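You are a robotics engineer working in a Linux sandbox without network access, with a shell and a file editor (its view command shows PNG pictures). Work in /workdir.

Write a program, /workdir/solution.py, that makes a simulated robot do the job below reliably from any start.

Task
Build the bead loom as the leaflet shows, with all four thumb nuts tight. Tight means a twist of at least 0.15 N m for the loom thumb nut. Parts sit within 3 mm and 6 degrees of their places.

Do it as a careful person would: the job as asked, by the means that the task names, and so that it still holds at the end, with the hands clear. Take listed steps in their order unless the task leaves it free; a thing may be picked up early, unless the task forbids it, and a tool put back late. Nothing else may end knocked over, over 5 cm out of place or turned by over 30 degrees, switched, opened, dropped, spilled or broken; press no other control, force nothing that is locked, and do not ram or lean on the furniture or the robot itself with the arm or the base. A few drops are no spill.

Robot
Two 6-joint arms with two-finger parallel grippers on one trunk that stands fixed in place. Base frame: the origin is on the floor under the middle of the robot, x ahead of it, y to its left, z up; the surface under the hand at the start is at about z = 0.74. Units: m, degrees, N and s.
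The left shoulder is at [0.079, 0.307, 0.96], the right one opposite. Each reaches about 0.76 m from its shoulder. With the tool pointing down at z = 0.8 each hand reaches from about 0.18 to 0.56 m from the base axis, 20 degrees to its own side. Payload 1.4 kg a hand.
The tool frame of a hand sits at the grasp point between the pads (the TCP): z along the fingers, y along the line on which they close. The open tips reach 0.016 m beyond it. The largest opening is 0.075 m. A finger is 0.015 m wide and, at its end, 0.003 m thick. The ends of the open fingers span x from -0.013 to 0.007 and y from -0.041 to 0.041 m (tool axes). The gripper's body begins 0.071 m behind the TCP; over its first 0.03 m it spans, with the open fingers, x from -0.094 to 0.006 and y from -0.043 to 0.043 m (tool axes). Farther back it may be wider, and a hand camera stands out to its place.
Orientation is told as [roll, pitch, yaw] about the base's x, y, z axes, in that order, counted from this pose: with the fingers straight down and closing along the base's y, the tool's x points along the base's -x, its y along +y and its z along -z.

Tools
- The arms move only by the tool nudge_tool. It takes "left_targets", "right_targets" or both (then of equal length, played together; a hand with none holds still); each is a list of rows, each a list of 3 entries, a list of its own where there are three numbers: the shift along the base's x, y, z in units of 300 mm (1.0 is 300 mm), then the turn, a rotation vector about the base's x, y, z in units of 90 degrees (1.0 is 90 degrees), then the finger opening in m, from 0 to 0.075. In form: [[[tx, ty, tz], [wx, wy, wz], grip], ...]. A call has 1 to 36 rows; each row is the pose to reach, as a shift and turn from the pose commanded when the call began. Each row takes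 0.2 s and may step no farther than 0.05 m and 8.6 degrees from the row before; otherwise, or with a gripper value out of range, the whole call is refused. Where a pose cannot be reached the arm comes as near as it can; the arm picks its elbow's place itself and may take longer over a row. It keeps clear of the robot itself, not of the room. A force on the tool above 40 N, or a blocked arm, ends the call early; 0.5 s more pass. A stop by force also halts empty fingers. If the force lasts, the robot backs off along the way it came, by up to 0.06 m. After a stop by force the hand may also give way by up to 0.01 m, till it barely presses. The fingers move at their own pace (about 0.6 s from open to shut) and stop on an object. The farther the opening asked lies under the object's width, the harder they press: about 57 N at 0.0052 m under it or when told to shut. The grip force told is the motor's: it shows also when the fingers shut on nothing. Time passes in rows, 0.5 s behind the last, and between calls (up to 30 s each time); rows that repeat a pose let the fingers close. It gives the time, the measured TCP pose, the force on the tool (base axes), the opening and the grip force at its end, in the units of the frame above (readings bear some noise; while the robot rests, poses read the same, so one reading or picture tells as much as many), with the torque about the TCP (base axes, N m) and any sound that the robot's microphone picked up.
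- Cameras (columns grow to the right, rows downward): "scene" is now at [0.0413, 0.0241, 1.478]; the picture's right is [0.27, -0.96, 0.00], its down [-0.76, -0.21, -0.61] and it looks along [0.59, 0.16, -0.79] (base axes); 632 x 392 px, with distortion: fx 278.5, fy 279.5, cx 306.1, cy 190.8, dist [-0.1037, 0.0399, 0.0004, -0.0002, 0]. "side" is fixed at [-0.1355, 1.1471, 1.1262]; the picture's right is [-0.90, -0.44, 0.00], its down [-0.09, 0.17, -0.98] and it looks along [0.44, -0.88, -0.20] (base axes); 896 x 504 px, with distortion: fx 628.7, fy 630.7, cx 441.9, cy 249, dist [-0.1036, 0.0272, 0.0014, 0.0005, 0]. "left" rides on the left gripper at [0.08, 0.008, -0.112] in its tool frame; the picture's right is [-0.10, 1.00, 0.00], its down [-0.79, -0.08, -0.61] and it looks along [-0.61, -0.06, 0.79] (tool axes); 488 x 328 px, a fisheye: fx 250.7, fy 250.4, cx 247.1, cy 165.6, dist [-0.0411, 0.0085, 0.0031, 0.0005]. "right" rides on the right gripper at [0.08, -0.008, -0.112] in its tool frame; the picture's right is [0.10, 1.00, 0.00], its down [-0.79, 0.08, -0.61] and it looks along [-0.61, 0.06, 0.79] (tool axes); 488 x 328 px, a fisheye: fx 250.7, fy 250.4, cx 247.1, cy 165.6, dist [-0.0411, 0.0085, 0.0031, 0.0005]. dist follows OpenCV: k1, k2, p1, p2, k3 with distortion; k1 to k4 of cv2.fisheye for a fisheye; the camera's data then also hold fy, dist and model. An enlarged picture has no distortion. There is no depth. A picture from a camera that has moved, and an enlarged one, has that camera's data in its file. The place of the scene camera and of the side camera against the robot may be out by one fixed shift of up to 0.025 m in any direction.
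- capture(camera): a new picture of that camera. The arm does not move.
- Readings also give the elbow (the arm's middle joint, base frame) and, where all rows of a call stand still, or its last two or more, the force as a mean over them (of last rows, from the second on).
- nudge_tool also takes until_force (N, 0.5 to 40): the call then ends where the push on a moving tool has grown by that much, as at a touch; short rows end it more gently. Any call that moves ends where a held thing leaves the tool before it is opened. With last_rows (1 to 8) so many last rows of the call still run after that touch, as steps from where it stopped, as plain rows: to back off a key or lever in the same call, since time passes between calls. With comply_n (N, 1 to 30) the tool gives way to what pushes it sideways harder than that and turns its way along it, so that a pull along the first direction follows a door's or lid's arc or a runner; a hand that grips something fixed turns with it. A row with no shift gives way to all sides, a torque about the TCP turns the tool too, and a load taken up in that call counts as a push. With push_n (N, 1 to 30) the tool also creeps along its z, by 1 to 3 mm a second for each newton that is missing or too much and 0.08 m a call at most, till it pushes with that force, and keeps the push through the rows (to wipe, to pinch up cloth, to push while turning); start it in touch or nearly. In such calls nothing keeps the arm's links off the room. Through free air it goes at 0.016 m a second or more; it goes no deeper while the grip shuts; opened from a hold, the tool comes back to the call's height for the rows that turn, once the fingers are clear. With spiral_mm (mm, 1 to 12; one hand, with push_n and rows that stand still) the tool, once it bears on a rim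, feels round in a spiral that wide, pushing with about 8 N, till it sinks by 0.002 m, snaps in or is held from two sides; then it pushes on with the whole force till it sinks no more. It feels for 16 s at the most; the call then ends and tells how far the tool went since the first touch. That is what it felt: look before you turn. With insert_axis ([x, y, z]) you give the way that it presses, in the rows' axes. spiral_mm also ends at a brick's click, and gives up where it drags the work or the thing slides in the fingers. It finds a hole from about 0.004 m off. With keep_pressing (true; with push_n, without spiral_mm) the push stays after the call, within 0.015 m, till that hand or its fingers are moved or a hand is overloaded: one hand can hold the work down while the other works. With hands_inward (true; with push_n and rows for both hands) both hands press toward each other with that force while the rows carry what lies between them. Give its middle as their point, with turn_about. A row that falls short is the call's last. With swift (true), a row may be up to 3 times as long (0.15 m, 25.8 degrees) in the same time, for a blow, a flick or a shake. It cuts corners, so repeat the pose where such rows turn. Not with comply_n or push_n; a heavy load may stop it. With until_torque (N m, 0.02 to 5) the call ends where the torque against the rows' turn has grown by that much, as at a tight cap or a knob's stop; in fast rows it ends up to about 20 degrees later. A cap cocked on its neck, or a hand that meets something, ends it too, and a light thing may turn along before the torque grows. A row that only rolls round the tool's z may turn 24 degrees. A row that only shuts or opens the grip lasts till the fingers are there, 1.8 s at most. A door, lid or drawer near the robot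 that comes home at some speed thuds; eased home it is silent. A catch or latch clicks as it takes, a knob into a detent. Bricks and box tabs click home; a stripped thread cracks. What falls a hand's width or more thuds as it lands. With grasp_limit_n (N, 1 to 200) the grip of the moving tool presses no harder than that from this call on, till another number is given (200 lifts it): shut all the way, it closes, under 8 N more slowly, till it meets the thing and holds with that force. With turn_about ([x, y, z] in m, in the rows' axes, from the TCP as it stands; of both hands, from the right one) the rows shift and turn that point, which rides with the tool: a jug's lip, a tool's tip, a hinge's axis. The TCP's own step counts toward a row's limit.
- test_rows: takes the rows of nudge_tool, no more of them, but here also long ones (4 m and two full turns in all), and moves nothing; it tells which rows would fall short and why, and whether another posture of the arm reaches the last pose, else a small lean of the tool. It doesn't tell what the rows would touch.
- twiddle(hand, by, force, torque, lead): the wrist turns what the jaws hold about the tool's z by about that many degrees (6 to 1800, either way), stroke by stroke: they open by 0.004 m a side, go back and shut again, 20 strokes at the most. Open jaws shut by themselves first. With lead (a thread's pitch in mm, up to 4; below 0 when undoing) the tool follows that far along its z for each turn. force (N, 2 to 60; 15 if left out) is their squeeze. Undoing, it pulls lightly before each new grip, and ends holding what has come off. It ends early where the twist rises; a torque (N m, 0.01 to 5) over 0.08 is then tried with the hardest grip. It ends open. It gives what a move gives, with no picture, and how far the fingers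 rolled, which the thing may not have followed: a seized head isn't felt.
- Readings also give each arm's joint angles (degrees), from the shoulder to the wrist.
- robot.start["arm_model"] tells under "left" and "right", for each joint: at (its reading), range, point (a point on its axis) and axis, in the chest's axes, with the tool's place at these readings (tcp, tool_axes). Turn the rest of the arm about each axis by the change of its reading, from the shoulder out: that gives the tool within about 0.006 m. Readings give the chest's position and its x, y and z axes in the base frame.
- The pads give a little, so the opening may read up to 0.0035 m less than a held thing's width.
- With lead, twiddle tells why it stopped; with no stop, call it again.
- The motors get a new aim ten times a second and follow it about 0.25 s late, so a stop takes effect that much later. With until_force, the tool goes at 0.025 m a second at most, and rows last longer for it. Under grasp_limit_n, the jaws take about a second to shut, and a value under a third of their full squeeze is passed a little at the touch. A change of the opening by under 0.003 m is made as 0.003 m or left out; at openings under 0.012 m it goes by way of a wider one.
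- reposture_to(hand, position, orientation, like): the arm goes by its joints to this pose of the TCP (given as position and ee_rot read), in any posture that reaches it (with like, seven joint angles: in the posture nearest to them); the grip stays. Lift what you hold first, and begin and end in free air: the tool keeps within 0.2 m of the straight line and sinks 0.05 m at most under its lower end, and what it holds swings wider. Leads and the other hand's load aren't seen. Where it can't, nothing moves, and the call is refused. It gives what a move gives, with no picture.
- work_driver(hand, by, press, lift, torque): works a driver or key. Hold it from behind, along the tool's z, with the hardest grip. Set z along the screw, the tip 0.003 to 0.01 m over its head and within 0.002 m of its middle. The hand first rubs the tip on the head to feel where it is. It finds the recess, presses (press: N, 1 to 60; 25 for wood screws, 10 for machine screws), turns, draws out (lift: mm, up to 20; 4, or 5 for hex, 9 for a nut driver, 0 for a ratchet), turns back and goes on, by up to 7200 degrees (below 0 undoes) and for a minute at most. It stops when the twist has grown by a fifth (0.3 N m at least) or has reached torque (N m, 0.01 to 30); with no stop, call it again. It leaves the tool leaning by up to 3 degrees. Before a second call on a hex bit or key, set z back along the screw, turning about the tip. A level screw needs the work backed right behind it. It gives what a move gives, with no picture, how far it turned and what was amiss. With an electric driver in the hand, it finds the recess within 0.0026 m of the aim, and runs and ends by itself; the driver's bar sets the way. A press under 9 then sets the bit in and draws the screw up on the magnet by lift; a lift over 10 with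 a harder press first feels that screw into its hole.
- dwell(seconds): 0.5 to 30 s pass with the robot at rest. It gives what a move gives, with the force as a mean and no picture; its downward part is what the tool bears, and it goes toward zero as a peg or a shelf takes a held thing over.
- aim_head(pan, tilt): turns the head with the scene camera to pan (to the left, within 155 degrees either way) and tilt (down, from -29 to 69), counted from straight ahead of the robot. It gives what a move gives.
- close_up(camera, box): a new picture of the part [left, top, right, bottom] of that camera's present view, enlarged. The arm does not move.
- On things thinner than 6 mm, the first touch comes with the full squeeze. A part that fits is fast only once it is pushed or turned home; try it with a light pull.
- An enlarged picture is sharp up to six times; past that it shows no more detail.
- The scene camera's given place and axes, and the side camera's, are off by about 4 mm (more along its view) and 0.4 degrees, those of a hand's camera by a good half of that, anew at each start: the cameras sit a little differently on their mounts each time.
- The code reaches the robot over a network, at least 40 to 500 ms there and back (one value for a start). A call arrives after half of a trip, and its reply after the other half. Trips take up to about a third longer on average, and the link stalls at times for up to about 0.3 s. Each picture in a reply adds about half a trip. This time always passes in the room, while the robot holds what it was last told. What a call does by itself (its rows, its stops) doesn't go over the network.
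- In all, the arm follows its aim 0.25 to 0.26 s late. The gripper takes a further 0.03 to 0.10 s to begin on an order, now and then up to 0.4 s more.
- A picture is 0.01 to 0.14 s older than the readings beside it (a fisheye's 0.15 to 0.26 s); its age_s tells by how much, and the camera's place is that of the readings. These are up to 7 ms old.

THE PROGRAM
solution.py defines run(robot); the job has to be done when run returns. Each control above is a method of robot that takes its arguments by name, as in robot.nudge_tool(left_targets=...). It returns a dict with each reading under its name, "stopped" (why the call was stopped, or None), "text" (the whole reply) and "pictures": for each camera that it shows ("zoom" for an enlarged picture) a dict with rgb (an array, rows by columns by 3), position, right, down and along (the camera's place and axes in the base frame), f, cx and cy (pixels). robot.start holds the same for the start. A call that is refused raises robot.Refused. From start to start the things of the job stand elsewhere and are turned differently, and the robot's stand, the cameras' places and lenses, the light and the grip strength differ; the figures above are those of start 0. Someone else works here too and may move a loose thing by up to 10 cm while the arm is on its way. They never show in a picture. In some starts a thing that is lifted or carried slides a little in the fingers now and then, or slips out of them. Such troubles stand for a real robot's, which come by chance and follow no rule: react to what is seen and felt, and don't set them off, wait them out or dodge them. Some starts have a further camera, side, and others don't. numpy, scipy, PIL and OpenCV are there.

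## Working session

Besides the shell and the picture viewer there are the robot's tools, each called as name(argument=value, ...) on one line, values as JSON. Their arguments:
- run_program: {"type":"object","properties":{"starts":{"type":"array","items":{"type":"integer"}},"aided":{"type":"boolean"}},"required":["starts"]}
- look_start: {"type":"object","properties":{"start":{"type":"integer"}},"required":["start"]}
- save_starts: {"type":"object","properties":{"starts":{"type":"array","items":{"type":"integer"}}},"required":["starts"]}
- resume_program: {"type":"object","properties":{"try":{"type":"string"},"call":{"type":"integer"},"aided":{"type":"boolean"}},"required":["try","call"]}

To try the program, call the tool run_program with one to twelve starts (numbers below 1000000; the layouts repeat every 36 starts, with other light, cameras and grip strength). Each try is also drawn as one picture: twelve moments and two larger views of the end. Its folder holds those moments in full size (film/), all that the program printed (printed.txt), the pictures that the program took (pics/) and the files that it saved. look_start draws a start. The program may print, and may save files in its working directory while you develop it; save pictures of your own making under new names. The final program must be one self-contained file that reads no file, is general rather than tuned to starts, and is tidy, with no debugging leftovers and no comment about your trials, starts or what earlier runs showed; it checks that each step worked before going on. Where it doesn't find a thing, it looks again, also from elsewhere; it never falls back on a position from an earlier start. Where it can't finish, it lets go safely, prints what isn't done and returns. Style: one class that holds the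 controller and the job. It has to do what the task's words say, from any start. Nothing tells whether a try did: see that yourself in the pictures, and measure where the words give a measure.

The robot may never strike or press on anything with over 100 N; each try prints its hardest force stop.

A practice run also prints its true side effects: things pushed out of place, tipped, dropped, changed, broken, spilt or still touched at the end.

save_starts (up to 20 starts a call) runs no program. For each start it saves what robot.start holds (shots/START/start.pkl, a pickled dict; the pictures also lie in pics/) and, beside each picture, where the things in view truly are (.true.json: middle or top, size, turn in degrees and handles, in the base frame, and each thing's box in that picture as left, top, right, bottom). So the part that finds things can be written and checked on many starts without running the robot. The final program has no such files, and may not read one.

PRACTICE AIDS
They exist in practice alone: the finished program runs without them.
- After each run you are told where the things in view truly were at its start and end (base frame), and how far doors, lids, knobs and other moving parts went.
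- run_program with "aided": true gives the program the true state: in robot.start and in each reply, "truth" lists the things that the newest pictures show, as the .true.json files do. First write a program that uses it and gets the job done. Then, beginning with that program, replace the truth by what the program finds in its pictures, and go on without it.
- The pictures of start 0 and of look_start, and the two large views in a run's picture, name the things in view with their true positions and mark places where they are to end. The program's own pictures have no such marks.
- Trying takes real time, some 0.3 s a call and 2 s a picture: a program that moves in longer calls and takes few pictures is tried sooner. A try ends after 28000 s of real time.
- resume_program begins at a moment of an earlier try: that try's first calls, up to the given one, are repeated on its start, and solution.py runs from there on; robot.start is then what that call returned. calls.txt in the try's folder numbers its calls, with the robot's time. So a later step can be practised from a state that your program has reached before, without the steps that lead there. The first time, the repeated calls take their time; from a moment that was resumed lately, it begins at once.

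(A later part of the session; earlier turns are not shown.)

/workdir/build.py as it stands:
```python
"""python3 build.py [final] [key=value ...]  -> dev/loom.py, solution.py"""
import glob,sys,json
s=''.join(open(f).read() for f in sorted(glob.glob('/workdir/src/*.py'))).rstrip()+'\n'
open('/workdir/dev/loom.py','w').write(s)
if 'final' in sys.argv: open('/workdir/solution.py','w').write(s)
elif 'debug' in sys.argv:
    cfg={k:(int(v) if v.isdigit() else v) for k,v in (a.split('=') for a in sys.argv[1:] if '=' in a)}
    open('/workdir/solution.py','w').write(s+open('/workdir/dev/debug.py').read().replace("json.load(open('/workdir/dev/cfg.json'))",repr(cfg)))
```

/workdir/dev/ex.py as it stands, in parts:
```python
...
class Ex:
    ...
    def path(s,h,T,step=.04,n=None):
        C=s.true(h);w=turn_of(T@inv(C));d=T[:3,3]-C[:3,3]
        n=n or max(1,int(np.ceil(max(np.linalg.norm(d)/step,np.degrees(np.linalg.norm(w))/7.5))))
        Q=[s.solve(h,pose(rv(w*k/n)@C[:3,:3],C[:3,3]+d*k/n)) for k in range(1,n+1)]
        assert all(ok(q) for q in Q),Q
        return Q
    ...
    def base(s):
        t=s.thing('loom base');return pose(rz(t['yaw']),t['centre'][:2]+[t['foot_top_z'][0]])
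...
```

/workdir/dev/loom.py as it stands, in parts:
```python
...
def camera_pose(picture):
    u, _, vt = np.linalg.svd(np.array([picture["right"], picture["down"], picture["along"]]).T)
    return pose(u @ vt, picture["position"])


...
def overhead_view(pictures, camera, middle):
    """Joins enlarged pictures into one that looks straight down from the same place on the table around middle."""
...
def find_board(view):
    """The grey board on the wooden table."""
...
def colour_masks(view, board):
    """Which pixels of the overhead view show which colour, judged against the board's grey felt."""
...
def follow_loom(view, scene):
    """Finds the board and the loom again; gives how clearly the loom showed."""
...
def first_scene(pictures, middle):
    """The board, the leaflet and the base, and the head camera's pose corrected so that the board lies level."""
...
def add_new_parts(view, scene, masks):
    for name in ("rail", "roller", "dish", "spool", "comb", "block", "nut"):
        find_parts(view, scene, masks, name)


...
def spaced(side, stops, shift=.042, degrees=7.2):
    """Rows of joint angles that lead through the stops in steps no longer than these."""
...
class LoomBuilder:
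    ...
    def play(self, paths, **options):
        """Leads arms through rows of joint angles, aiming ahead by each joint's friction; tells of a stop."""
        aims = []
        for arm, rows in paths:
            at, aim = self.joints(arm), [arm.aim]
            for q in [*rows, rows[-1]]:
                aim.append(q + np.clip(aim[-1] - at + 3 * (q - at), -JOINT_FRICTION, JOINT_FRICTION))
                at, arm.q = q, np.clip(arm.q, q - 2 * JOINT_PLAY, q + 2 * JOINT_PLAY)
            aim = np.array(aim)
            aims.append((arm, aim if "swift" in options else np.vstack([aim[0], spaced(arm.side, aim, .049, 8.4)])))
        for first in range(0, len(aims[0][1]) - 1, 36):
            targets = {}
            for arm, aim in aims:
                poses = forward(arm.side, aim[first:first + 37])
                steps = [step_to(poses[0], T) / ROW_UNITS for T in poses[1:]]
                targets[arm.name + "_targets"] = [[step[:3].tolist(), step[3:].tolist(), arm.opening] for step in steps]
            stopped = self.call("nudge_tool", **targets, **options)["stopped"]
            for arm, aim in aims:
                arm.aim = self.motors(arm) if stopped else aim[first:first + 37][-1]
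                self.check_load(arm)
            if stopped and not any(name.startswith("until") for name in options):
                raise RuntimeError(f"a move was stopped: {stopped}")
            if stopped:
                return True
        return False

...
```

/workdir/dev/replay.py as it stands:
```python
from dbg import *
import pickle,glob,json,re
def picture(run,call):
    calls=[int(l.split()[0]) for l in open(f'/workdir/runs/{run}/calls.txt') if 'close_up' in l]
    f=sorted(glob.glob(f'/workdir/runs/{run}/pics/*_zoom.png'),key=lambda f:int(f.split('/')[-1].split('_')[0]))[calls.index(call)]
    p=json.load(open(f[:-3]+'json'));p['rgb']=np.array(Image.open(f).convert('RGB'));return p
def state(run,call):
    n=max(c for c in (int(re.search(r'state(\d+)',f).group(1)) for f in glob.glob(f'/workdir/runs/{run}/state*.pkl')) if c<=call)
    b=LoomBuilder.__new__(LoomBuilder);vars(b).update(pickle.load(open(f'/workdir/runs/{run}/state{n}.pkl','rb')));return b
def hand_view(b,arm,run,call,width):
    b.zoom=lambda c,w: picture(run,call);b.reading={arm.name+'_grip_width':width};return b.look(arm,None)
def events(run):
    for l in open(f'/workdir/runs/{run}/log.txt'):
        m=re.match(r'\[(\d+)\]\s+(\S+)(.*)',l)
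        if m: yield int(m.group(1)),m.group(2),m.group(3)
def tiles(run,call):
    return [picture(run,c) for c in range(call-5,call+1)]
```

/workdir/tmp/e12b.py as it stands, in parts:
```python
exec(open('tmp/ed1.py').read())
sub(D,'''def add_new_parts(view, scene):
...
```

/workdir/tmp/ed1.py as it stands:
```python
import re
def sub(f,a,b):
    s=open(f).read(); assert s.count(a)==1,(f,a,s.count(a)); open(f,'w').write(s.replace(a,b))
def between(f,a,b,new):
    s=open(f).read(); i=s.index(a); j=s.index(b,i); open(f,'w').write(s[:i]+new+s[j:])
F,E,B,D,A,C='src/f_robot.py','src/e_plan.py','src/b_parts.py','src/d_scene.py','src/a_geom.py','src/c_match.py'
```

run_program(starts=[26,27,28,29,30,31,32,33,34,35])

```text
start 26: the program ran to its end; ended at 382 s after 289 calls; force stops 0; side effects: none; picture: runs/036_start26/film.png
truly, at the start (base frame, m): loom base middle [0.613, -0.018, 0.788], turned -90.0 degrees; side rail middle [0.563, 0.194, 0.772], turned 0.0 degrees; warp roller middle [0.729, 0.322, 0.754], turned -177.0 degrees; spring comb middle [0.415, 0.257, 0.77], turned 120.0 degrees; side rail middle [0.563, -0.23, 0.772], turned 0.0 degrees; warp roller middle [0.628, -0.288, 0.764], turned -90.0 degrees; spring comb middle [0.477, -0.288, 0.77], turned -90.0 degrees; bearing block middle [0.558, 0.398, 0.746], turned -151.0 degrees; bearing block middle [0.623, 0.263, 0.756], turned -40.0 degrees; bearing block middle [0.57, -0.364, 0.756], turned -90.0 degrees; bearing block middle [0.719, -0.345, 0.754], turned -35.0 degrees; thread spool middle [0.458, -0.173, 0.766], turned -90.0 degrees; seed bead dish middle [0.437, 0.131, 0.76], turned 142.0 degrees; loom thumb nut middle [0.479, 0.353, 0.757], turned -48.0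 degrees; loom thumb nut middle [0.46, 0.401, 0.747], turned 105.0 degrees; loom thumb nut middle [0.453, -0.358, 0.757], turned 0.0 degrees
truly, at the end (base frame, m): loom base middle [0.439, 0.014, 0.787], turned -88.0 degrees; side rail middle [0.511, 0.017, 0.789], turned -88.0 degrees; warp roller middle [0.729, 0.322, 0.754], turned -177.0 degrees; spring comb middle [0.415, 0.257, 0.77], turned 120.0 degrees; side rail middle [0.427, 0.014, 0.787], turned 92.0 degrees; warp roller middle [0.473, -0.097, 0.788], turned -88.0 degrees; spring comb middle [0.477, -0.288, 0.77], turned -90.0 degrees; bearing block middle [0.558, 0.398, 0.746], turned -151.0 degrees; bearing block middle [0.623, 0.263, 0.756], turned -40.0 degrees; bearing block middle [0.57, -0.364, 0.756], turned -90.0 degrees; bearing block middle [0.719, -0.345, 0.754], turned -35.0 degrees; thread spool middle [0.446, -0.472, 0.756], turned 45.0 degrees; seed bead dish middle [0.531, 0.308, 0.76], turned 128.0 degrees; loom thumb nut middle [0.479, 0.353, 0.757], turned -48.0 degrees; loom thumb nut middle [0.46, 0.401, 0.747], turned 105.0 degrees; loom thumb nut middle [0.453, -0.358, 0.757], turned 0.0 degrees
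Setback: the rail left the fingers
Setback: there is no way to take the roller
Setback: there is no way to take the roller
Setback: there is no way to take the roller
Setback: there is no way to take the roller
Setback: there is no way to take the roller
Setback: there is no way to take the roller
Setback: there is no way to take the roller
Setback: there is no way to take the roller
Setback: there is no way to take the roller
Setback: there is no way to take the roller
Setback: there is no way to take the roller
Setback: there is no way to take the roller
Setback: there is no way to take the roller
Setback: there is no way to take the roller
Setback: there is no way to take the roller
Not done: rollers, combs, blocks, nuts, dish, spool.

start 27: the program ran to its end; ended at 1493 s after 856 calls; force stops 0; side effects: none; picture: runs/036_start27/film.png
truly, at the start (base frame, m): loom base middle [0.563, -0.018, 0.788], turned -90.0 degrees; side rail middle [0.513, 0.194, 0.772], turned 0.0 degrees; warp roller middle [0.615, 0.305, 0.764], turned 2.0 degrees; spring comb middle [0.455, 0.27, 0.77], turned -180.0 degrees; side rail middle [0.513, -0.23, 0.772], turned 0.0 degrees; warp roller middle [0.578, -0.288, 0.764], turned -90.0 degrees; spring comb middle [0.427, -0.288, 0.77], turned -90.0 degrees; bearing block middle [0.52, 0.328, 0.756], turned -90.0 degrees; bearing block middle [0.554, 0.382, 0.753], turned -78.0 degrees; bearing block middle [0.52, -0.364, 0.756], turned -90.0 degrees; bearing block middle [0.643, -0.351, 0.756], turned 102.0 degrees; thread spool middle [0.408, -0.173, 0.766], turned -90.0 degrees; seed bead dish middle [0.411, 0.102, 0.76], turned -90.0 degrees; loom thumb nut middle [0.36, 0.399, 0.747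], turned 138.0 degrees; loom thumb nut middle [0.444, 0.385, 0.75], turned -6.0 degrees; loom thumb nut middle [0.403, -0.358, 0.757], turned 0.0 degrees
truly, at the end (base frame, m): loom base middle [0.413, 0.001, 0.787], turned -89.0 degrees; side rail middle [0.401, 0.001, 0.787], turned -89.0 degrees; warp roller middle [0.44, 0.113, 0.788], turned 91.0 degrees; spring comb middle [0.441, 0.054, 0.798], turned -89.0 degrees; side rail middle [0.485, 0.002, 0.789], turned 91.0 degrees; warp roller middle [0.444, -0.11, 0.788], turned -89.0 degrees; spring comb middle [0.444, -0.05, 0.798], turned -89.0 degrees; bearing block middle [0.482, 0.114, 0.808], turned -89.0 degrees; bearing block middle [0.403, -0.111, 0.807], turned -88.0 degrees; bearing block middle [0.487, -0.109, 0.808], turned -89.0 degrees; bearing block middle [0.399, 0.112, 0.807], turned 92.0 degrees; thread spool middle [0.353, 0.039, 0.78], turned 151.0 degrees; seed bead dish middle [0.355, -0.037, 0.774], turned 69.0 degrees; loom thumb nut middle [0.483, 0.096, 0.821], turned -97.0 degrees; loom thumb nut middle [0.399, 0.095, 0.82], turned -60.0 degrees; loom thumb nut middle [0.403, -0.093, 0.82], turned 11.0 degrees
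Setback: the fingers did not close on the dish as expected
Setback: the fingers did not close on the nut as expected
The loom is built and its four nuts are tight.

start 28: the program ran to its end; ended at 1673 s after 887 calls; force stops 0; side effects: none; picture: runs/036_start28/film.png
truly, at the start (base frame, m): loom base middle [0.513, -0.018, 0.788], turned -90.0 degrees; side rail middle [0.463, 0.194, 0.772], turned 0.0 degrees; warp roller middle [0.5, 0.293, 0.764], turned 177.0 degrees; spring comb middle [0.352, 0.232, 0.77], turned -89.0 degrees; side rail middle [0.463, -0.23, 0.772], turned 0.0 degrees; warp roller middle [0.572, -0.298, 0.763], turned -85.0 degrees; spring comb middle [0.377, -0.288, 0.77], turned -90.0 degrees; bearing block middle [0.457, 0.411, 0.746], turned -35.0 degrees; bearing block middle [0.549, 0.349, 0.756], turned -108.0 degrees; bearing block middle [0.47, -0.364, 0.756], turned -90.0 degrees; bearing block middle [0.526, -0.364, 0.756], turned -90.0 degrees; thread spool middle [0.358, -0.173, 0.766], turned -90.0 degrees; seed bead dish middle [0.306, 0.123, 0.758], turned 58.0 degrees; loom thumb nut middle [0.301, 0.395, 0.747], turned 130.0 degrees; loom thumb nut middle [0.331, 0.307, 0.757], turned -173.0 degrees; loom thumb nut middle [0.353, -0.358, 0.757], turned 0.0 degrees
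truly, at the end (base frame, m): loom base middle [0.439, 0.012, 0.788], turned -89.0 degrees; side rail middle [0.426, 0.012, 0.788], turned -89.0 degrees; warp roller middle [0.466, 0.124, 0.789], turned 91.0 degrees; spring comb middle [0.468, 0.064, 0.798], turned -90.0 degrees; side rail middle [0.511, 0.012, 0.788], turned 91.0 degrees; warp roller middle [0.471, -0.1, 0.789], turned -89.0 degrees; spring comb middle [0.47, -0.04, 0.798], turned -89.0 degrees; bearing block middle [0.51, 0.125, 0.808], turned -89.0 degrees; bearing block middle [0.425, 0.123, 0.808], turned 91.0 degrees; bearing block middle [0.428, -0.1, 0.808], turned -90.0 degrees; bearing block middle [0.512, -0.099, 0.808], turned -88.0 degrees; thread spool middle [0.379, 0.052, 0.782], turned 121.0 degrees; seed bead dish middle [0.38, -0.025, 0.776], turned -81.0 degrees; loom thumb nut middle [0.426, 0.106, 0.821], turned 42.0 degrees; loom thumb nut middle [0.51, 0.106, 0.821], turned 106.0 degrees; loom thumb nut middle [0.512, -0.082, 0.821], turned 172.0 degrees
Setback: the roller does not lie as it was seen
Setback: the nut left the fingers
Setback: the nut does not lie as it was seen
Setback: the nut does not lie in the fingers as expected
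The loom is built and its four nuts are tight.

start 29: the program ran to its end; ended at 1925 s after 987 calls; force stops 0; side effects: none; picture: runs/036_start29/film.png
truly, at the start (base frame, m): loom base middle [0.648, 0.077, 0.788], turned -89.0 degrees; side rail middle [0.604, 0.302, 0.772], turned 176.0 degrees; warp roller middle [0.628, 0.352, 0.764], turned -90.0 degrees; spring comb middle [0.488, 0.256, 0.77], turned 86.0 degrees; side rail middle [0.5, -0.105, 0.772], turned 0.0 degrees; warp roller middle [0.632, -0.163, 0.764], turned 73.0 degrees; spring comb middle [0.477, -0.188, 0.77], turned -90.0 degrees; bearing block middle [0.695, 0.429, 0.756], turned 66.0 degrees; bearing block middle [0.569, 0.513, 0.746], turned 138.0 degrees; bearing block middle [0.57, -0.264, 0.756], turned -90.0 degrees; bearing block middle [0.626, -0.264, 0.756], turned -90.0 degrees; thread spool middle [0.485, -0.049, 0.766], turned 37.0 degrees; seed bead dish middle [0.467, 0.482, 0.757], turned 103.0 degrees; loom thumb nut middle [0.48, 0.349, 0.757], turned 61.0 degrees; loom thumb nut middle [0.374, 0.457, 0.747], turned 91.0 degrees; loom thumb nut middle [0.453, -0.258, 0.757], turned 0.0 degrees
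truly, at the end (base frame, m): loom base middle [0.441, 0.03, 0.787], turned -88.0 degrees; side rail middle [0.513, 0.032, 0.789], turned 92.0 degrees; warp roller middle [0.468, 0.142, 0.788], turned -88.0 degrees; spring comb middle [0.468, 0.082, 0.797], turned 92.0 degrees; side rail middle [0.429, 0.029, 0.787], turned 92.0 degrees; warp roller middle [0.473, -0.081, 0.788], turned 92.0 degrees; spring comb middle [0.472, -0.021, 0.798], turned -88.0 degrees; bearing block middle [0.425, 0.141, 0.806], turned 92.0 degrees; bearing block middle [0.508, 0.145, 0.808], turned 92.0 degrees; bearing block middle [0.517, -0.079, 0.808], turned -88.0 degrees; bearing block middle [0.432, -0.083, 0.806], turned -88.0 degrees; thread spool middle [0.38, 0.068, 0.779], turned 144.0 degrees; seed bead dish middle [0.382, -0.009, 0.773], turned 14.0 degrees; loom thumb nut middle [0.509, 0.126, 0.821], turned -178.0 degrees; loom thumb nut middle [0.425, 0.123, 0.819], turned 87.0 degrees; loom thumb nut middle [0.432, -0.065, 0.819], turned 7.0 degrees
Setback: give rows for one hand, or as many for the one as for the other
Setback: the nut does not lie as it was seen
Setback: the fingers met something on their way to the nut
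Setback: the nut does not lie as it was seen
Setback: the nut does not lie as it was seen
Setback: the fingers met something on their way to the nut
The loom is built and its four nuts are tight.

start 30: the program ran to its end; ended at 678 s after 429 calls; force stops 0; side effects: none; picture: runs/036_start30/film.png
truly, at the start (base frame, m): loom base middle [0.563, 0.032, 0.788], turned -90.0 degrees; side rail middle [0.513, 0.244, 0.772], turned 0.0 degrees; warp roller middle [0.501, 0.451, 0.754], turned 96.0 degrees; spring comb middle [0.341, 0.259, 0.76], turned 175.0 degrees; side rail middle [0.513, -0.18, 0.772], turned 0.0 degrees; warp roller middle [0.578, -0.238, 0.764], turned -90.0 degrees; spring comb middle [0.427, -0.238, 0.77], turned -90.0 degrees; bearing block middle [0.539, 0.28, 0.756], turned -167.0 degrees; bearing block middle [0.662, 0.29, 0.756], turned -31.0 degrees; bearing block middle [0.548, -0.316, 0.756], turned -152.0 degrees; bearing block middle [0.625, -0.32, 0.756], turned -28.0 degrees; thread spool middle [0.408, -0.123, 0.766], turned -90.0 degrees; seed bead dish middle [0.399, 0.151, 0.76], turned -20.0 degrees; loom thumb nut middle [0.432, 0.392, 0.757], turned 107.0 degrees; loom thumb nut middle [0.364, 0.413, 0.757], turned -99.0 degrees; loom thumb nut middle [0.403, -0.308, 0.757], turned 0.0 degrees
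truly, at the end (base frame, m): loom base middle [0.563, 0.031, 0.788], turned -91.0 degrees; side rail middle [0.513, 0.244, 0.772], turned 0.0 degrees; warp roller middle [0.501, 0.451, 0.754], turned 96.0 degrees; spring comb middle [0.341, 0.259, 0.76], turned 175.0 degrees; side rail middle [0.513, -0.18, 0.772], turned 0.0 degrees; warp roller middle [0.578, -0.238, 0.764], turned -90.0 degrees; spring comb middle [0.427, -0.238, 0.77], turned -90.0 degrees; bearing block middle [0.539, 0.28, 0.756], turned -167.0 degrees; bearing block middle [0.662, 0.29, 0.756], turned -31.0 degrees; bearing block middle [0.548, -0.316, 0.756], turned -152.0 degrees; bearing block middle [0.625, -0.32, 0.756], turned -28.0 degrees; thread spool middle [0.457, -0.405, 0.756], turned -152.0 degrees; seed bead dish middle [0.458, 0.316, 0.76], turned 130.0 degrees; loom thumb nut middle [0.432, 0.392, 0.757], turned 107.0 degrees; loom thumb nut middle [0.364, 0.413, 0.757], turned -99.0 degrees; loom thumb nut middle [0.403, -0.308, 0.757], turned 0.0 degrees
Setback: give rows for one hand, or as many for the one as for the other
Setback: give rows for one hand, or as many for the one as for the other
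Setback: give rows for one hand, or as many for the one as for the other
Setback: give rows for one hand, or as many for the one as for the other
Setback: give rows for one hand, or as many for the one as for the other
Setback: give rows for one hand, or as many for the one as for the other
Setback: give rows for one hand, or as many for the one as for the other
Setback: give rows for one hand, or as many for the one as for the other
Setback: give rows for one hand, or as many for the one as for the other
Setback: give rows for one hand, or as many for the one as for the other
Setback: give rows for one hand, or as many for the one as for the other
Setback: give rows for one hand, or as many for the one as for the other
Setback: give rows for one hand, or as many for the one as for the other
Setback: give rows for one hand, or as many for the one as for the other
Setback: give rows for one hand, or as many for the one as for the other
Setback: give rows for one hand, or as many for the one as for the other
Not done: rails, rollers, combs, blocks, nuts, dish, spool.

start 31: the program ran to its end; ended at 1465 s after 889 calls; force stops 0; side effects: none; picture: runs/036_start31/film.png
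truly, at the start (base frame, m): loom base middle [0.613, -0.018, 0.788], turned -90.0 degrees; side rail middle [0.563, 0.194, 0.772], turned 0.0 degrees; warp roller middle [0.669, 0.253, 0.763], turned -100.0 degrees; spring comb middle [0.477, 0.252, 0.77], turned -90.0 degrees; side rail middle [0.563, -0.23, 0.772], turned 0.0 degrees; warp roller middle [0.628, -0.288, 0.764], turned -90.0 degrees; spring comb middle [0.477, -0.288, 0.77], turned -90.0 degrees; bearing block middle [0.586, 0.349, 0.756], turned 108.0 degrees; bearing block middle [0.668, 0.388, 0.751], turned 25.0 degrees; bearing block middle [0.57, -0.364, 0.756], turned -90.0 degrees; bearing block middle [0.675, -0.332, 0.756], turned -10.0 degrees; thread spool middle [0.474, -0.122, 0.766], turned -125.0 degrees; seed bead dish middle [0.427, 0.403, 0.75], turned 70.0 degrees; loom thumb nut middle [0.476, 0.295, 0.757], turned 140.0 degrees; loom thumb nut middle [0.388, 0.281, 0.747], turned 112.0 degrees; loom thumb nut middle [0.453, -0.358, 0.757], turned 0.0 degrees
truly, at the end (base frame, m): loom base middle [0.447, 0.006, 0.787], turned -90.0 degrees; side rail middle [0.434, 0.006, 0.787], turned -90.0 degrees; warp roller middle [0.477, 0.118, 0.788], turned -90.0 degrees; spring comb middle [0.476, 0.058, 0.797], turned -90.0 degrees; side rail middle [0.519, 0.006, 0.789], turned 90.0 degrees; warp roller middle [0.476, -0.106, 0.788], turned -90.0 degrees; spring comb middle [0.476, -0.046, 0.797], turned -90.0 degrees; bearing block middle [0.518, 0.118, 0.808], turned 90.0 degrees; bearing block middle [0.434, 0.117, 0.806], turned -90.0 degrees; bearing block middle [0.518, -0.106, 0.808], turned -90.0 degrees; bearing block middle [0.435, -0.106, 0.806], turned 91.0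 degrees; thread spool middle [0.387, 0.045, 0.779], turned -2.0 degrees; seed bead dish middle [0.387, -0.03, 0.773], turned 100.0 degrees; loom thumb nut middle [0.518, 0.1, 0.821], turned -80.0 degrees; loom thumb nut middle [0.434, 0.1, 0.819], turned 88.0 degrees; loom thumb nut middle [0.434, -0.088, 0.819], turned 21.0 degrees
Setback: the comb left the fingers
Setback: the fingers did not close on the block as expected
The loom is built and its four nuts are tight.

start 32: the program ran to its end; ended at 1691 s after 1013 calls; force stops 0; side effects: none; picture: runs/036_start32/film.png
truly, at the start (base frame, m): loom base middle [0.518, -0.023, 0.788], turned -90.0 degrees; side rail middle [0.469, 0.189, 0.772], turned 0.0 degrees; warp roller middle [0.535, 0.247, 0.764], turned -90.0 degrees; spring comb middle [0.384, 0.248, 0.77], turned -90.0 degrees; side rail middle [0.467, -0.235, 0.772], turned 0.0 degrees; warp roller middle [0.61, -0.364, 0.763], turned -40.0 degrees; spring comb middle [0.38, -0.292, 0.77], turned -90.0 degrees; bearing block middle [0.488, 0.375, 0.754], turned -108.0 degrees; bearing block middle [0.608, 0.358, 0.756], turned -103.0 degrees; bearing block middle [0.473, -0.369, 0.756], turned -90.0 degrees; bearing block middle [0.529, -0.369, 0.756], turned -90.0 degrees; thread spool middle [0.381, -0.129, 0.766], turned -58.0 degrees; seed bead dish middle [0.341, 0.114, 0.76], turned -6.0 degrees; loom thumb nut middle [0.345, 0.39, 0.747], turned -61.0 degrees; loom thumb nut middle [0.291, 0.296, 0.747], turned -6.0 degrees; loom thumb nut middle [0.356, -0.362, 0.757], turned 0.0 degrees
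truly, at the end (base frame, m): loom base middle [0.424, 0.011, 0.788], turned -90.0 degrees; side rail middle [0.496, 0.011, 0.788], turned -90.0 degrees; warp roller middle [0.453, 0.123, 0.789], turned -90.0 degrees; spring comb middle [0.454, 0.063, 0.798], turned -90.0 degrees; side rail middle [0.412, 0.011, 0.788], turned 90.0 degrees; warp roller middle [0.453, -0.101, 0.789], turned -90.0 degrees; spring comb middle [0.454, -0.041, 0.798], turned -90.0 degrees; bearing block middle [0.496, 0.123, 0.808], turned 90.0 degrees; bearing block middle [0.412, 0.123, 0.808], turned -91.0 degrees; bearing block middle [0.496, -0.101, 0.808], turned 90.0 degrees; bearing block middle [0.412, -0.101, 0.808], turned 90.0 degrees; thread spool middle [0.364, 0.051, 0.782], turned 107.0 degrees; seed bead dish middle [0.364, -0.026, 0.776], turned -11.0 degrees; loom thumb nut middle [0.412, 0.105, 0.821], turned 63.0 degrees; loom thumb nut middle [0.496, 0.105, 0.821], turned -143.0 degrees; loom thumb nut middle [0.496, -0.083, 0.821], turned 171.0 degrees
Setback: the fingers did not close on the dish as expected
Setback: give rows for one hand, or as many for the one as for the other
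Setback: give rows for one hand, or as many for the one as for the other
Setback: give rows for one hand, or as many for the one as for the other
Setback: give rows for one hand, or as many for the one as for the other
Setback: give rows for one hand, or as many for the one as for the other
Setback: give rows for one hand, or as many for the one as for the other
Setback: give rows for one hand, or as many for the one as for the other
Setback: a nut is not tight yet
The loom is built and its four nuts are tight.

start 33: the program ran to its end; ended at 1694 s after 877 calls; force stops 0; side effects: none; picture: runs/036_start33/film.png
truly, at the start (base frame, m): loom base middle [0.563, 0.032, 0.788], turned -90.0 degrees; side rail middle [0.513, 0.244, 0.772], turned 0.0 degrees; warp roller middle [0.578, 0.302, 0.764], turned -90.0 degrees; spring comb middle [0.349, 0.372, 0.767], turned -77.0 degrees; side rail middle [0.513, -0.18, 0.772], turned 0.0 degrees; warp roller middle [0.578, -0.238, 0.764], turned -90.0 degrees; spring comb middle [0.427, -0.238, 0.77], turned -90.0 degrees; bearing block middle [0.497, 0.443, 0.749], turned -168.0 degrees; bearing block middle [0.569, 0.417, 0.756], turned 119.0 degrees; bearing block middle [0.528, -0.331, 0.756], turned 135.0 degrees; bearing block middle [0.576, -0.314, 0.756], turned -90.0 degrees; thread spool middle [0.42, -0.106, 0.766], turned -130.0 degrees; seed bead dish middle [0.339, 0.159, 0.75], turned 62.0 degrees; loom thumb nut middle [0.416, 0.141, 0.757], turned -70.0 degrees; loom thumb nut middle [0.463, 0.372, 0.757], turned 0.0 degrees; loom thumb nut middle [0.403, -0.308, 0.757], turned 0.0 degrees
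truly, at the end (base frame, m): loom base middle [0.43, 0.016, 0.788], turned -91.0 degrees; side rail middle [0.502, 0.014, 0.788], turned -91.0 degrees; warp roller middle [0.463, 0.127, 0.789], turned -92.0 degrees; spring comb middle [0.461, 0.067, 0.798], turned -92.0 degrees; side rail middle [0.418, 0.016, 0.788], turned 89.0 degrees; warp roller middle [0.459, -0.096, 0.789], turned -91.0 degrees; spring comb middle [0.459, -0.036, 0.798], turned -92.0 degrees; bearing block middle [0.419, 0.128, 0.808], turned -91.0 degrees; bearing block middle [0.504, 0.126, 0.808], turned 89.0 degrees; bearing block middle [0.499, -0.098, 0.808], turned -91.0 degrees; bearing block middle [0.416, -0.095, 0.808], turned -90.0 degrees; thread spool middle [0.37, 0.057, 0.782], turned 45.0 degrees; seed bead dish middle [0.368, -0.019, 0.776], turned 50.0 degrees; loom thumb nut middle [0.42, 0.11, 0.821], turned -148.0 degrees; loom thumb nut middle [0.504, 0.108, 0.821], turned -57.0 degrees; loom thumb nut middle [0.499, -0.08, 0.821], turned 168.0 degrees
Setback: give rows for one hand, or as many for the one as for the other
The loom is built and its four nuts are tight.

start 34: the program ran to its end; ended at 716 s after 432 calls; force stops 0; side effects: none; picture: runs/036_start34/film.png
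truly, at the start (base frame, m): loom base middle [0.563, -0.018, 0.788], turned -90.0 degrees; side rail middle [0.513, 0.194, 0.772], turned 0.0 degrees; warp roller middle [0.65, 0.349, 0.763], turned 96.0 degrees; spring comb middle [0.406, 0.234, 0.77], turned -92.0 degrees; side rail middle [0.513, -0.23, 0.772], turned 0.0 degrees; warp roller middle [0.578, -0.288, 0.764], turned -90.0 degrees; spring comb middle [0.427, -0.288, 0.77], turned -90.0 degrees; bearing block middle [0.53, 0.379, 0.754], turned 124.0 degrees; bearing block middle [0.618, 0.413, 0.746], turned -7.0 degrees; bearing block middle [0.537, -0.369, 0.756], turned 26.0 degrees; bearing block middle [0.646, -0.352, 0.756], turned -103.0 degrees; thread spool middle [0.408, -0.173, 0.766], turned -90.0 degrees; seed bead dish middle [0.397, 0.345, 0.76], turned 76.0 degrees; loom thumb nut middle [0.424, 0.404, 0.747], turned -177.0 degrees; loom thumb nut middle [0.402, 0.102, 0.757], turned -170.0 degrees; loom thumb nut middle [0.403, -0.358, 0.757], turned 0.0 degrees
truly, at the end (base frame, m): loom base middle [0.564, -0.017, 0.788], turned -90.0 degrees; side rail middle [0.513, 0.194, 0.772], turned 0.0 degrees; warp roller middle [0.65, 0.349, 0.763], turned 96.0 degrees; spring comb middle [0.406, 0.234, 0.77], turned -92.0 degrees; side rail middle [0.513, -0.23, 0.772], turned 0.0 degrees; warp roller middle [0.578, -0.288, 0.764], turned -90.0 degrees; spring comb middle [0.427, -0.288, 0.77], turned -90.0 degrees; bearing block middle [0.53, 0.379, 0.754], turned 124.0 degrees; bearing block middle [0.618, 0.413, 0.746], turned -7.0 degrees; bearing block middle [0.537, -0.369, 0.756], turned 26.0 degrees; bearing block middle [0.646, -0.352, 0.756], turned -103.0 degrees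; thread spool middle [0.422, -0.452, 0.756], turned 165.0 degrees; seed bead dish middle [0.397, 0.345, 0.76], turned 76.0 degrees; loom thumb nut middle [0.424, 0.404, 0.747], turned -177.0 degrees; loom thumb nut middle [0.442, 0.287, 0.757], turned 131.0 degrees; loom thumb nut middle [0.403, -0.358, 0.757], turned 0.0 degrees
Setback: give rows for one hand, or as many for the one as for the other
Setback: give rows for one hand, or as many for the one as for the other
Setback: give rows for one hand, or as many for the one as for the other
Setback: give rows for one hand, or as many for the one as for the other
Setback: give rows for one hand, or as many for the one as for the other
Setback: give rows for one hand, or as many for the one as for the other
Setback: give rows for one hand, or as many for the one as for the other
Setback: give rows for one hand, or as many for the one as for the other
Setback: give rows for one hand, or as many for the one as for the other
Setback: give rows for one hand, or as many for the one as for the other
Setback: give rows for one hand, or as many for the one as for the other
Setback: give rows for one hand, or as many for the one as for the other
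Setback: give rows for one hand, or as many for the one as for the other
Setback: give rows for one hand, or as many for the one as for the other
Setback: give rows for one hand, or as many for the one as for the other
Setback: give rows for one hand, or as many for the one as for the other
Not done: rails, rollers, combs, blocks, nuts, dish, spool.

start 35: the program ran to its end; ended at 748 s after 432 calls; force stops 0; side effects: none; picture: runs/036_start35/film.png
truly, at the start (base frame, m): loom base middle [0.583, -0.033, 0.788], turned -109.0 degrees; side rail middle [0.513, 0.194, 0.772], turned 0.0 degrees; warp roller middle [0.528, 0.366, 0.763], turned -11.0 degrees; spring comb middle [0.456, 0.267, 0.77], turned -151.0 degrees; side rail middle [0.513, -0.23, 0.772], turned 0.0 degrees; warp roller middle [0.578, -0.288, 0.764], turned -90.0 degrees; spring comb middle [0.427, -0.288, 0.77], turned -90.0 degrees; bearing block middle [0.667, 0.307, 0.755], turned -57.0 degrees; bearing block middle [0.625, 0.386, 0.752], turned -37.0 degrees; bearing block middle [0.569, -0.334, 0.756], turned 179.0 degrees; bearing block middle [0.653, -0.343, 0.756], turned 173.0 degrees; thread spool middle [0.414, -0.184, 0.766], turned 21.0 degrees; seed bead dish middle [0.366, 0.104, 0.76], turned 25.0 degrees; loom thumb nut middle [0.342, 0.18, 0.747], turned 47.0 degrees; loom thumb nut middle [0.397, 0.36, 0.757], turned -82.0 degrees; loom thumb nut middle [0.403, -0.358, 0.757], turned 0.0 degrees
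truly, at the end (base frame, m): loom base middle [0.584, -0.031, 0.788], turned -108.0 degrees; side rail middle [0.513, 0.194, 0.772], turned 0.0 degrees; warp roller middle [0.528, 0.366, 0.763], turned -11.0 degrees; spring comb middle [0.456, 0.267, 0.77], turned -151.0 degrees; side rail middle [0.513, -0.23, 0.772], turned 0.0 degrees; warp roller middle [0.578, -0.288, 0.764], turned -90.0 degrees; spring comb middle [0.427, -0.288, 0.77], turned -90.0 degrees; bearing block middle [0.667, 0.307, 0.755], turned -57.0 degrees; bearing block middle [0.625, 0.386, 0.752], turned -37.0 degrees; bearing block middle [0.569, -0.334, 0.756], turned 179.0 degrees; bearing block middle [0.653, -0.343, 0.756], turned 173.0 degrees; thread spool middle [0.408, -0.464, 0.756], turned -56.0 degrees; seed bead dish middle [0.407, 0.433, 0.75], turned 39.0 degrees; loom thumb nut middle [0.342, 0.18, 0.747], turned 47.0 degrees; loom thumb nut middle [0.397, 0.36, 0.757], turned -82.0 degrees; loom thumb nut middle [0.403, -0.358, 0.757], turned 0.0 degrees
Setback: give rows for one hand, or as many for the one as for the other
Setback: give rows for one hand, or as many for the one as for the other
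Setback: give rows for one hand, or as many for the one as for the other
Setback: give rows for one hand, or as many for the one as for the other
Setback: give rows for one hand, or as many for the one as for the other
Setback: give rows for one hand, or as many for the one as for the other
Setback: give rows for one hand, or as many for the one as for the other
Setback: give rows for one hand, or as many for the one as for the other
Setback: give rows for one hand, or as many for the one as for the other
Setback: give rows for one hand, or as many for the one as for the other
Setback: give rows for one hand, or as many for the one as for the other
Setback: give rows for one hand, or as many for the one as for the other
Setback: give rows for one hand, or as many for the one as for the other
Setback: give rows for one hand, or as many for the one as for the other
Setback: give rows for one hand, or as many for the one as for the other
Setback: give rows for one hand, or as many for the one as for the other
Not done: rails, rollers, combs, blocks, nuts, dish, spool.
```

View /workdir/runs/036_start26/film.png

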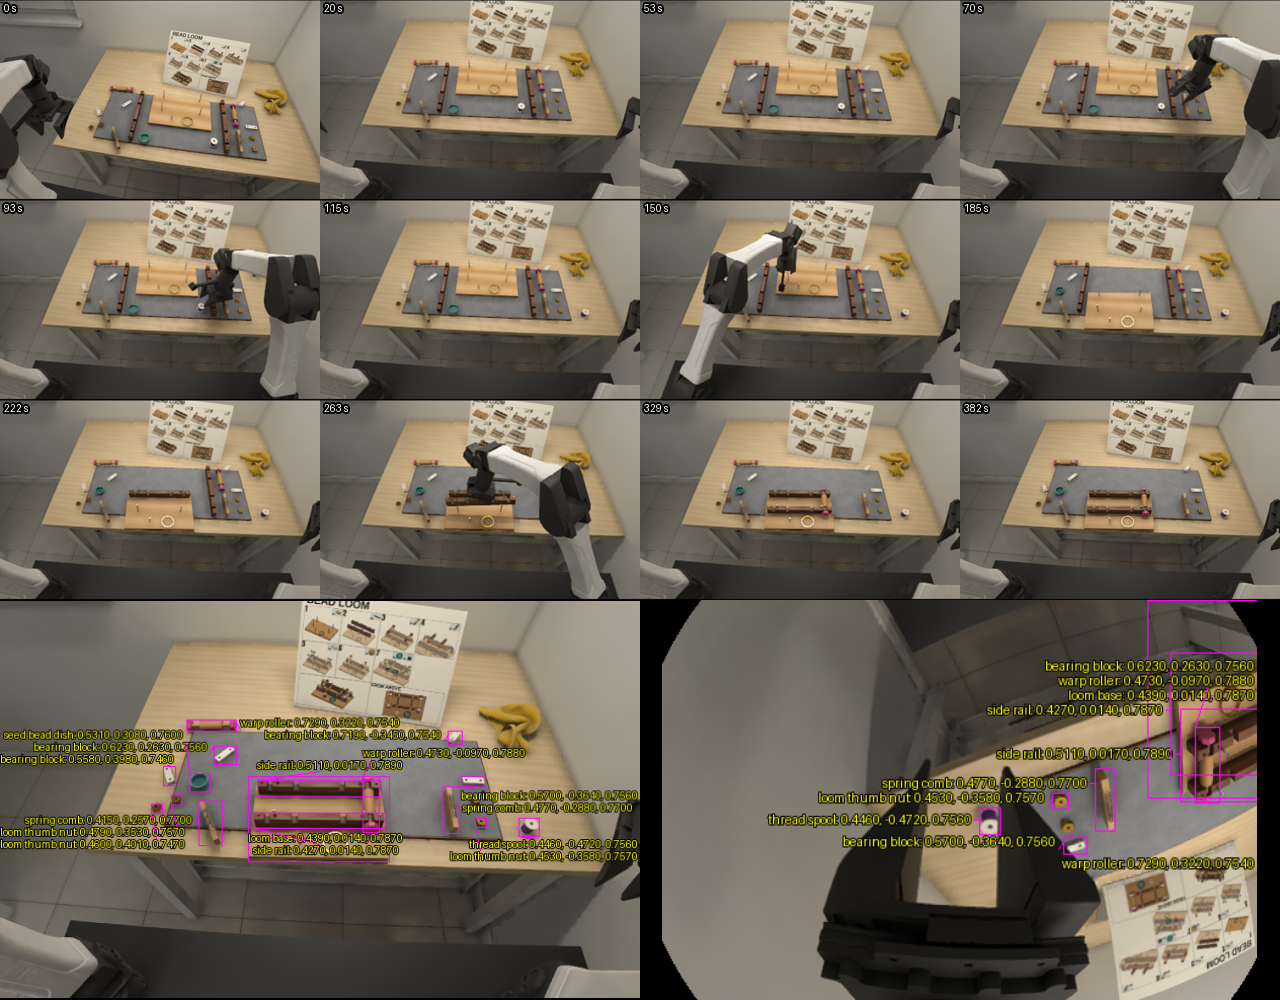

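```bash
cd /workdir; cat tmp/pl.sh; for f in $(grep -o "tmp/[a-z0-9]*\.py" tmp/pl.sh | sort -u); do echo "== $f"; cat $f; done; cat tmp/s4.py; cat dev/dbg.py | head -60; ls shots | tr '\n' ' '
```

```text
cd /workdir;export OMP_NUM_THREADS=1 OPENBLAS_NUM_THREADS=1;python3 tmp/plan_all.py 0 1 2 3 4 5 6 7 > tmp/o1.txt 2>&1 & python3 tmp/plan_all.py 8 9 13 15 16 17 18 19 > tmp/o2.txt 2>&1; wait; cat tmp/o1.txt tmp/o2.txt
import sys;sys.path.insert(0,'dev')
from dbg import *;from data import *
import time,pickle
for n in map(int,sys.argv[1:]) if sys.argv[1:] else ALL:
    sc,tiles,tr,r=survey(n);t0=time.time()
    mid=find_board(overhead_view(tiles,camera_pose(tiles[0]),(.5,.02))).T[:2,3]
    S=first_scene(tiles,mid);v=overhead_view(tiles,S.head,mid);ok=follow_loom(v,S);t1=time.time();add_new_parts(v,S,colour_masks(v,S.board))
    T=true_pose([t for t in tr if t['name']=='loom base'][0]);W=T@inv(S.base)
    W=shifted(turn(Z,np.degrees(np.arctan2(W[1,0],W[0,0]))),[0,0,0]);W[:2,3]=T[:2,3]-point(W,S.base[:3,3])[:2]
    out=[]
    for t in tr:
        name=NAMES[t['name']]
        if name=='base': continue
        k=KINDS[name];c=(k.shape.edges[:,:3].max(0)+k.shape.edges[:,:3].min(0))/2
        ps=[p for p in S.parts if p.kind==name]
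        if not ps: out.append(name+' MISSING');continue
        p=min(ps,key=lambda p:norm(point(W@p.T,c)-t['centre']));e=(point(W@p.T,c)-t['centre'])*1000
        tilt=angle(p.T[:3,2],Z)
        if name in('block','spool'): tilt=min(tilt,180-tilt);t['tilt']=min(t['tilt'],180-t['tilt'])
        if norm(e)>4.5 or (abs(tilt-t['tilt'])>7 and name!='roller') or p.merit<.76: out.append(f"{name} {e.round(0)} tilt {tilt:.0f}/{t['tilt']} s{p.score:.2f} m{p.merit:.2f}")
    print(n,ok,len(S.parts),sum(still_there(v,S,p,.5) for p in S.parts),f'{t1-t0:.0f}+{time.time()-t1:.0f}s','; '.join(out),flush=True)
    S.board=W@S.board;S.base=W@S.base;S.leaflet=None if S.leaflet is None else W@S.leaflet
    for p in S.parts: p.T=W@p.T
    pickle.dump(S,open(f'tmp/scene{n}.pkl','wb'))
import sys;sys.path.insert(0,'/workdir/dev');sys.path.insert(0,'/workdir/tmp')
from loom import *
from PIL import Image
np.set_printoptions(precision=2,suppress=True,linewidth=200)
NAMES={'loom base':'base','side rail':'rail','bearing block':'block','loom thumb nut':'nut','warp roller':'roller','spring comb':'comb','seed bead dish':'dish','thread spool':'spool'}
def d6(A,B): return step_to(B,A)/spread(1,1)
def true_pose(t):
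    k=NAMES[t['name']]
    return shifted(turn(Z,t['yaw']+90*(k in('roller','comb'))),t['centre'][:2]+[t['centre'][2] if k=='roller' else t['foot_top_z'][0]])
def draw(view,items,others=(),k=1,col=(0,255,0)):
    im=cv2.resize(view.rgb,None,fx=k,fy=k,interpolation=cv2.INTER_CUBIC)
    for s,T in items:
        for u in visible_edges(view,s,T,others).pixels: cv2.circle(im,tuple(np.rint(((u+.5)*k-.5)*8).astype(int)),5,col,-1,cv2.LINE_AA,3)
    return im
def pview(p): return make_view(p['rgb'],p['f'],(p['cx'],p['cy']),camera_pose(p))
0 1 10 11 12 13 14 15 16 17 18 19 2 3 4 5 6 7 8 9 
```

```bash
cd /workdir; cat tmp/plan_all.py; ls tmp/scene*.pkl | tr '\n' ' '; head -30 runs/036_start26/calls.txt | tr '\n' ';'; ls runs/036_start26/pics | head -30 | tr '\n' ' '
```

```text
"""offline run of the planner through a whole job"""
import sys;sys.path.insert(0,'dev')
from dbg import *
import pickle,time
class Fake(LoomBuilder):
    def __init__(s,S):
        s.scene=S;s.tight=set();s.out=[]
        s.arms=[Record(name=n,side=d,error=np.zeros(9),drift=np.eye(4),mishaps=[]) for n,d in(('left',1),('right',-1))]
    def search(s,name): raise RuntimeError('search '+name)
    def carry(s,part,move):
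        if not np.isfinite(move.cost): raise RuntimeError('no way '+part.kind)
        s.out.append(f"{part.kind[:3]}{'~' if move.place is None else move.place}{move.arm.name[0].upper()}"+(f'({move.cost:.0f})' if move.cost>3 else ''))
        part.T=move.end if move.place is None else move.goal;part.place=move.place
    def bring_base(s):
        shift=plan_base(s.scene)
        if shift.in_way: return super().bring_base()
        if any(h is None for h in plan_handles(s.arms,s.scene,shift.goal)): raise RuntimeError('no handle')
        move_loom(s.scene,shift.goal);s.out.append('BASE')
    def tighten(s,nut):
        arm,tools=plan_strokes(s.arms,s.scene,nut);s.out.append(f'T{len(tools)}');s.tight.add(nut.place)
for n in sys.argv[1:]:
    S=pickle.load(open(f'tmp/scene{n}.pkl','rb'));f=Fake(S);t=time.time()
    try:
        for _ in range(50):
            if not f.undone(): break
            f.advance()
    except RuntimeError as e: f.out.append(f'!!{e}')
    print(n,f'{time.time()-t:.0f}s',' '.join(o for o in f.out if '(' in o or '~' in o or '!' in o or o[0] in 'TB'),flush=True)
tmp/scene0.pkl tmp/scene1.pkl tmp/scene13.pkl tmp/scene15.pkl tmp/scene16.pkl tmp/scene17.pkl tmp/scene18.pkl tmp/scene19.pkl tmp/scene2.pkl tmp/scene3.pkl tmp/scene4.pkl tmp/scene5.pkl tmp/scene6.pkl tmp/scene7.pkl tmp/scene8.pkl tmp/scene9.pkl 1 2.2 s nudge_tool;2 4.2 s nudge_tool;3 5.4 s aim_head;4 5.5 s capture;5 5.6 s close_up;6 5.8 s close_up;7 5.9 s close_up;8 6.0 s close_up;9 6.2 s close_up;10 6.3 s close_up;11 7.5 s close_up;12 7.6 s close_up;13 7.8 s close_up;14 7.9 s close_up;15 8.0 s close_up;16 8.2 s close_up;17 20.3 s nudge_tool;18 20.4 s close_up;19 25.1 s nudge_tool;20 25.2 s close_up;21 30.0 s nudge_tool;22 30.1 s close_up;23 37.1 s nudge_tool;24 37.2 s close_up;25 42.6 s nudge_tool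;26 42.7 s close_up;27 46.6 s nudge_tool;28 46.7 s close_up;29 53.4 s nudge_tool;30 54.4 s nudge_tool;000_left.json 000_left.png 000_right.json 000_right.png 000_scene.json 000_scene.png 000_side.json 000_side.png 005_scene.json 005_scene.png 006_zoom.json 006_zoom.png 007_zoom.json 007_zoom.png 008_zoom.json 008_zoom.png 009_zoom.json 009_zoom.png 010_zoom.json 010_zoom.png 011_zoom.json 011_zoom.png 012_zoom.json 012_zoom.png 013_zoom.json 013_zoom.png 014_zoom.json 014_zoom.png 015_zoom.json 015_zoom.png 
```

```bash
cd /workdir; cat > tmp/e12c.py <<'EOF'
exec(open('tmp/ed1.py').read())
sub(F,'''            aim = np.array(aim)
            aims.append((arm, aim if "swift" in options else np.vstack([aim[0], spaced(arm.side, aim, .049, 8.4)])))
''','''            if len(paths) == 1 and "swift" not in options:
                aim[1:] = spaced(arm.side, aim, .049, 8.4)
            aims.append((arm, np.array(aim)))
''')
EOF
python3 tmp/e12c.py; python3 build.py
cat > tmp/v5.py <<'EOF'
import sys;sys.path.insert(0,'dev')
from replay import *
for run in sys.argv[1:]:
    L=[l.split() for l in open(f'runs/{run}/calls.txt')]
    i=next(j for j,l in enumerate(L) if l[-1]=='capture')
    j=next(j for j in range(i,99) if L[j][-1]=='nudge_tool')
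    T=tiles(run,int(L[j-1][0]))
    mid=find_board(overhead_view(T,camera_pose(T[0]),(.5,.02))).T[:2,3]
    S=first_scene(T,mid);v=overhead_view(T,S.head,mid);follow_loom(v,S);add_new_parts(v,S,colour_masks(v,S.board))
    print(run,len(S.parts),S.base[:3,3]*1000,[f'{p.kind} {p.merit:.2f}' for p in S.parts if p.merit<.76],flush=True)
    pickle.dump(S,open(f'tmp/scene{run.split("start")[1]}.pkl','wb'))
EOF
export OMP_NUM_THREADS=1 OPENBLAS_NUM_THREADS=1
(python3 tmp/v5.py 036_start{26,27,28,29,30} 032_start{20,21,22} 029_start{10,11}; python3 tmp/plan_all.py 26 27 28 29 30) > tmp/o1.txt 2>&1 &
(python3 tmp/v5.py 036_start{31,32,33,34,35} 032_start{23,24,25} 029_start{12,14}; python3 tmp/plan_all.py 31 32 33 34 35) > tmp/o2.txt 2>&1; wait; cat tmp/o1.txt tmp/o2.txt | cut -c1-260
```

```text
036_start26 16 [623.67 -25.76 749.65] []
036_start27 16 [576.28 -19.71 748.16] []
036_start28 16 [513.71  -9.13 748.19] []
036_start29 16 [630.63  87.56 747.97] []
036_start30 16 [545.46  37.26 748.62] []
032_start20 16 [497.08 -37.82 748.53] []
032_start21 16 [494.84  -9.03 748.46] []
032_start22 16 [505.54  23.25 748.55] []
029_start10 16 [600.75 -11.97 749.13] []
029_start11 16 [601.51 -76.4  749.59] []
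26 15s spo~R dis~L BASE !!no way roller
27 31s spo~R dis~L BASE T37 T37 T37 nut~L(5) T37
28 23s BASE T38 T32 T38 T38
29 41s spo~R rai~R BASE blo2L(5) T37 T32 T38 nut~L(10) nut~L(5) T37
30 34s dis~L spo~R BASE T37 T37 T37 T37
036_start31 16 [604.73 -23.04 748.72] ['block 0.66', 'block 0.65']
036_start32 16 [519.47 -33.44 748.5 ] []
036_start33 16 [563.66  16.75 749.52] []
036_start34 16 [560.37 -24.04 748.36] []
036_start35 16 [596.17 -28.84 749.49] []
032_start23 16 [628.02  41.85 749.66] []
032_start24 16 [588.45 -23.54 748.69] []
032_start25 16 [658.92 -51.9  748.54] []
029_start12 16 [604.7   92.69 748.83] []
029_start14 16 [616.86 -31.4  749.37] []
31 32s spo~R BASE blo0R(5) blo~R(9) blo~R(5) T33 T33 T38 T38
32 30s spo~R dis~L BASE T37 T37 T37 T37
33 51s nut~L dis~L spo~R BASE blo~L(6) T37 T37 T37 T37
34 39s nut~L spo~R BASE T37 T37 T37 T37
35 30s spo~R dis~L BASE blo~L(7) T37 T37 T37 T37
```

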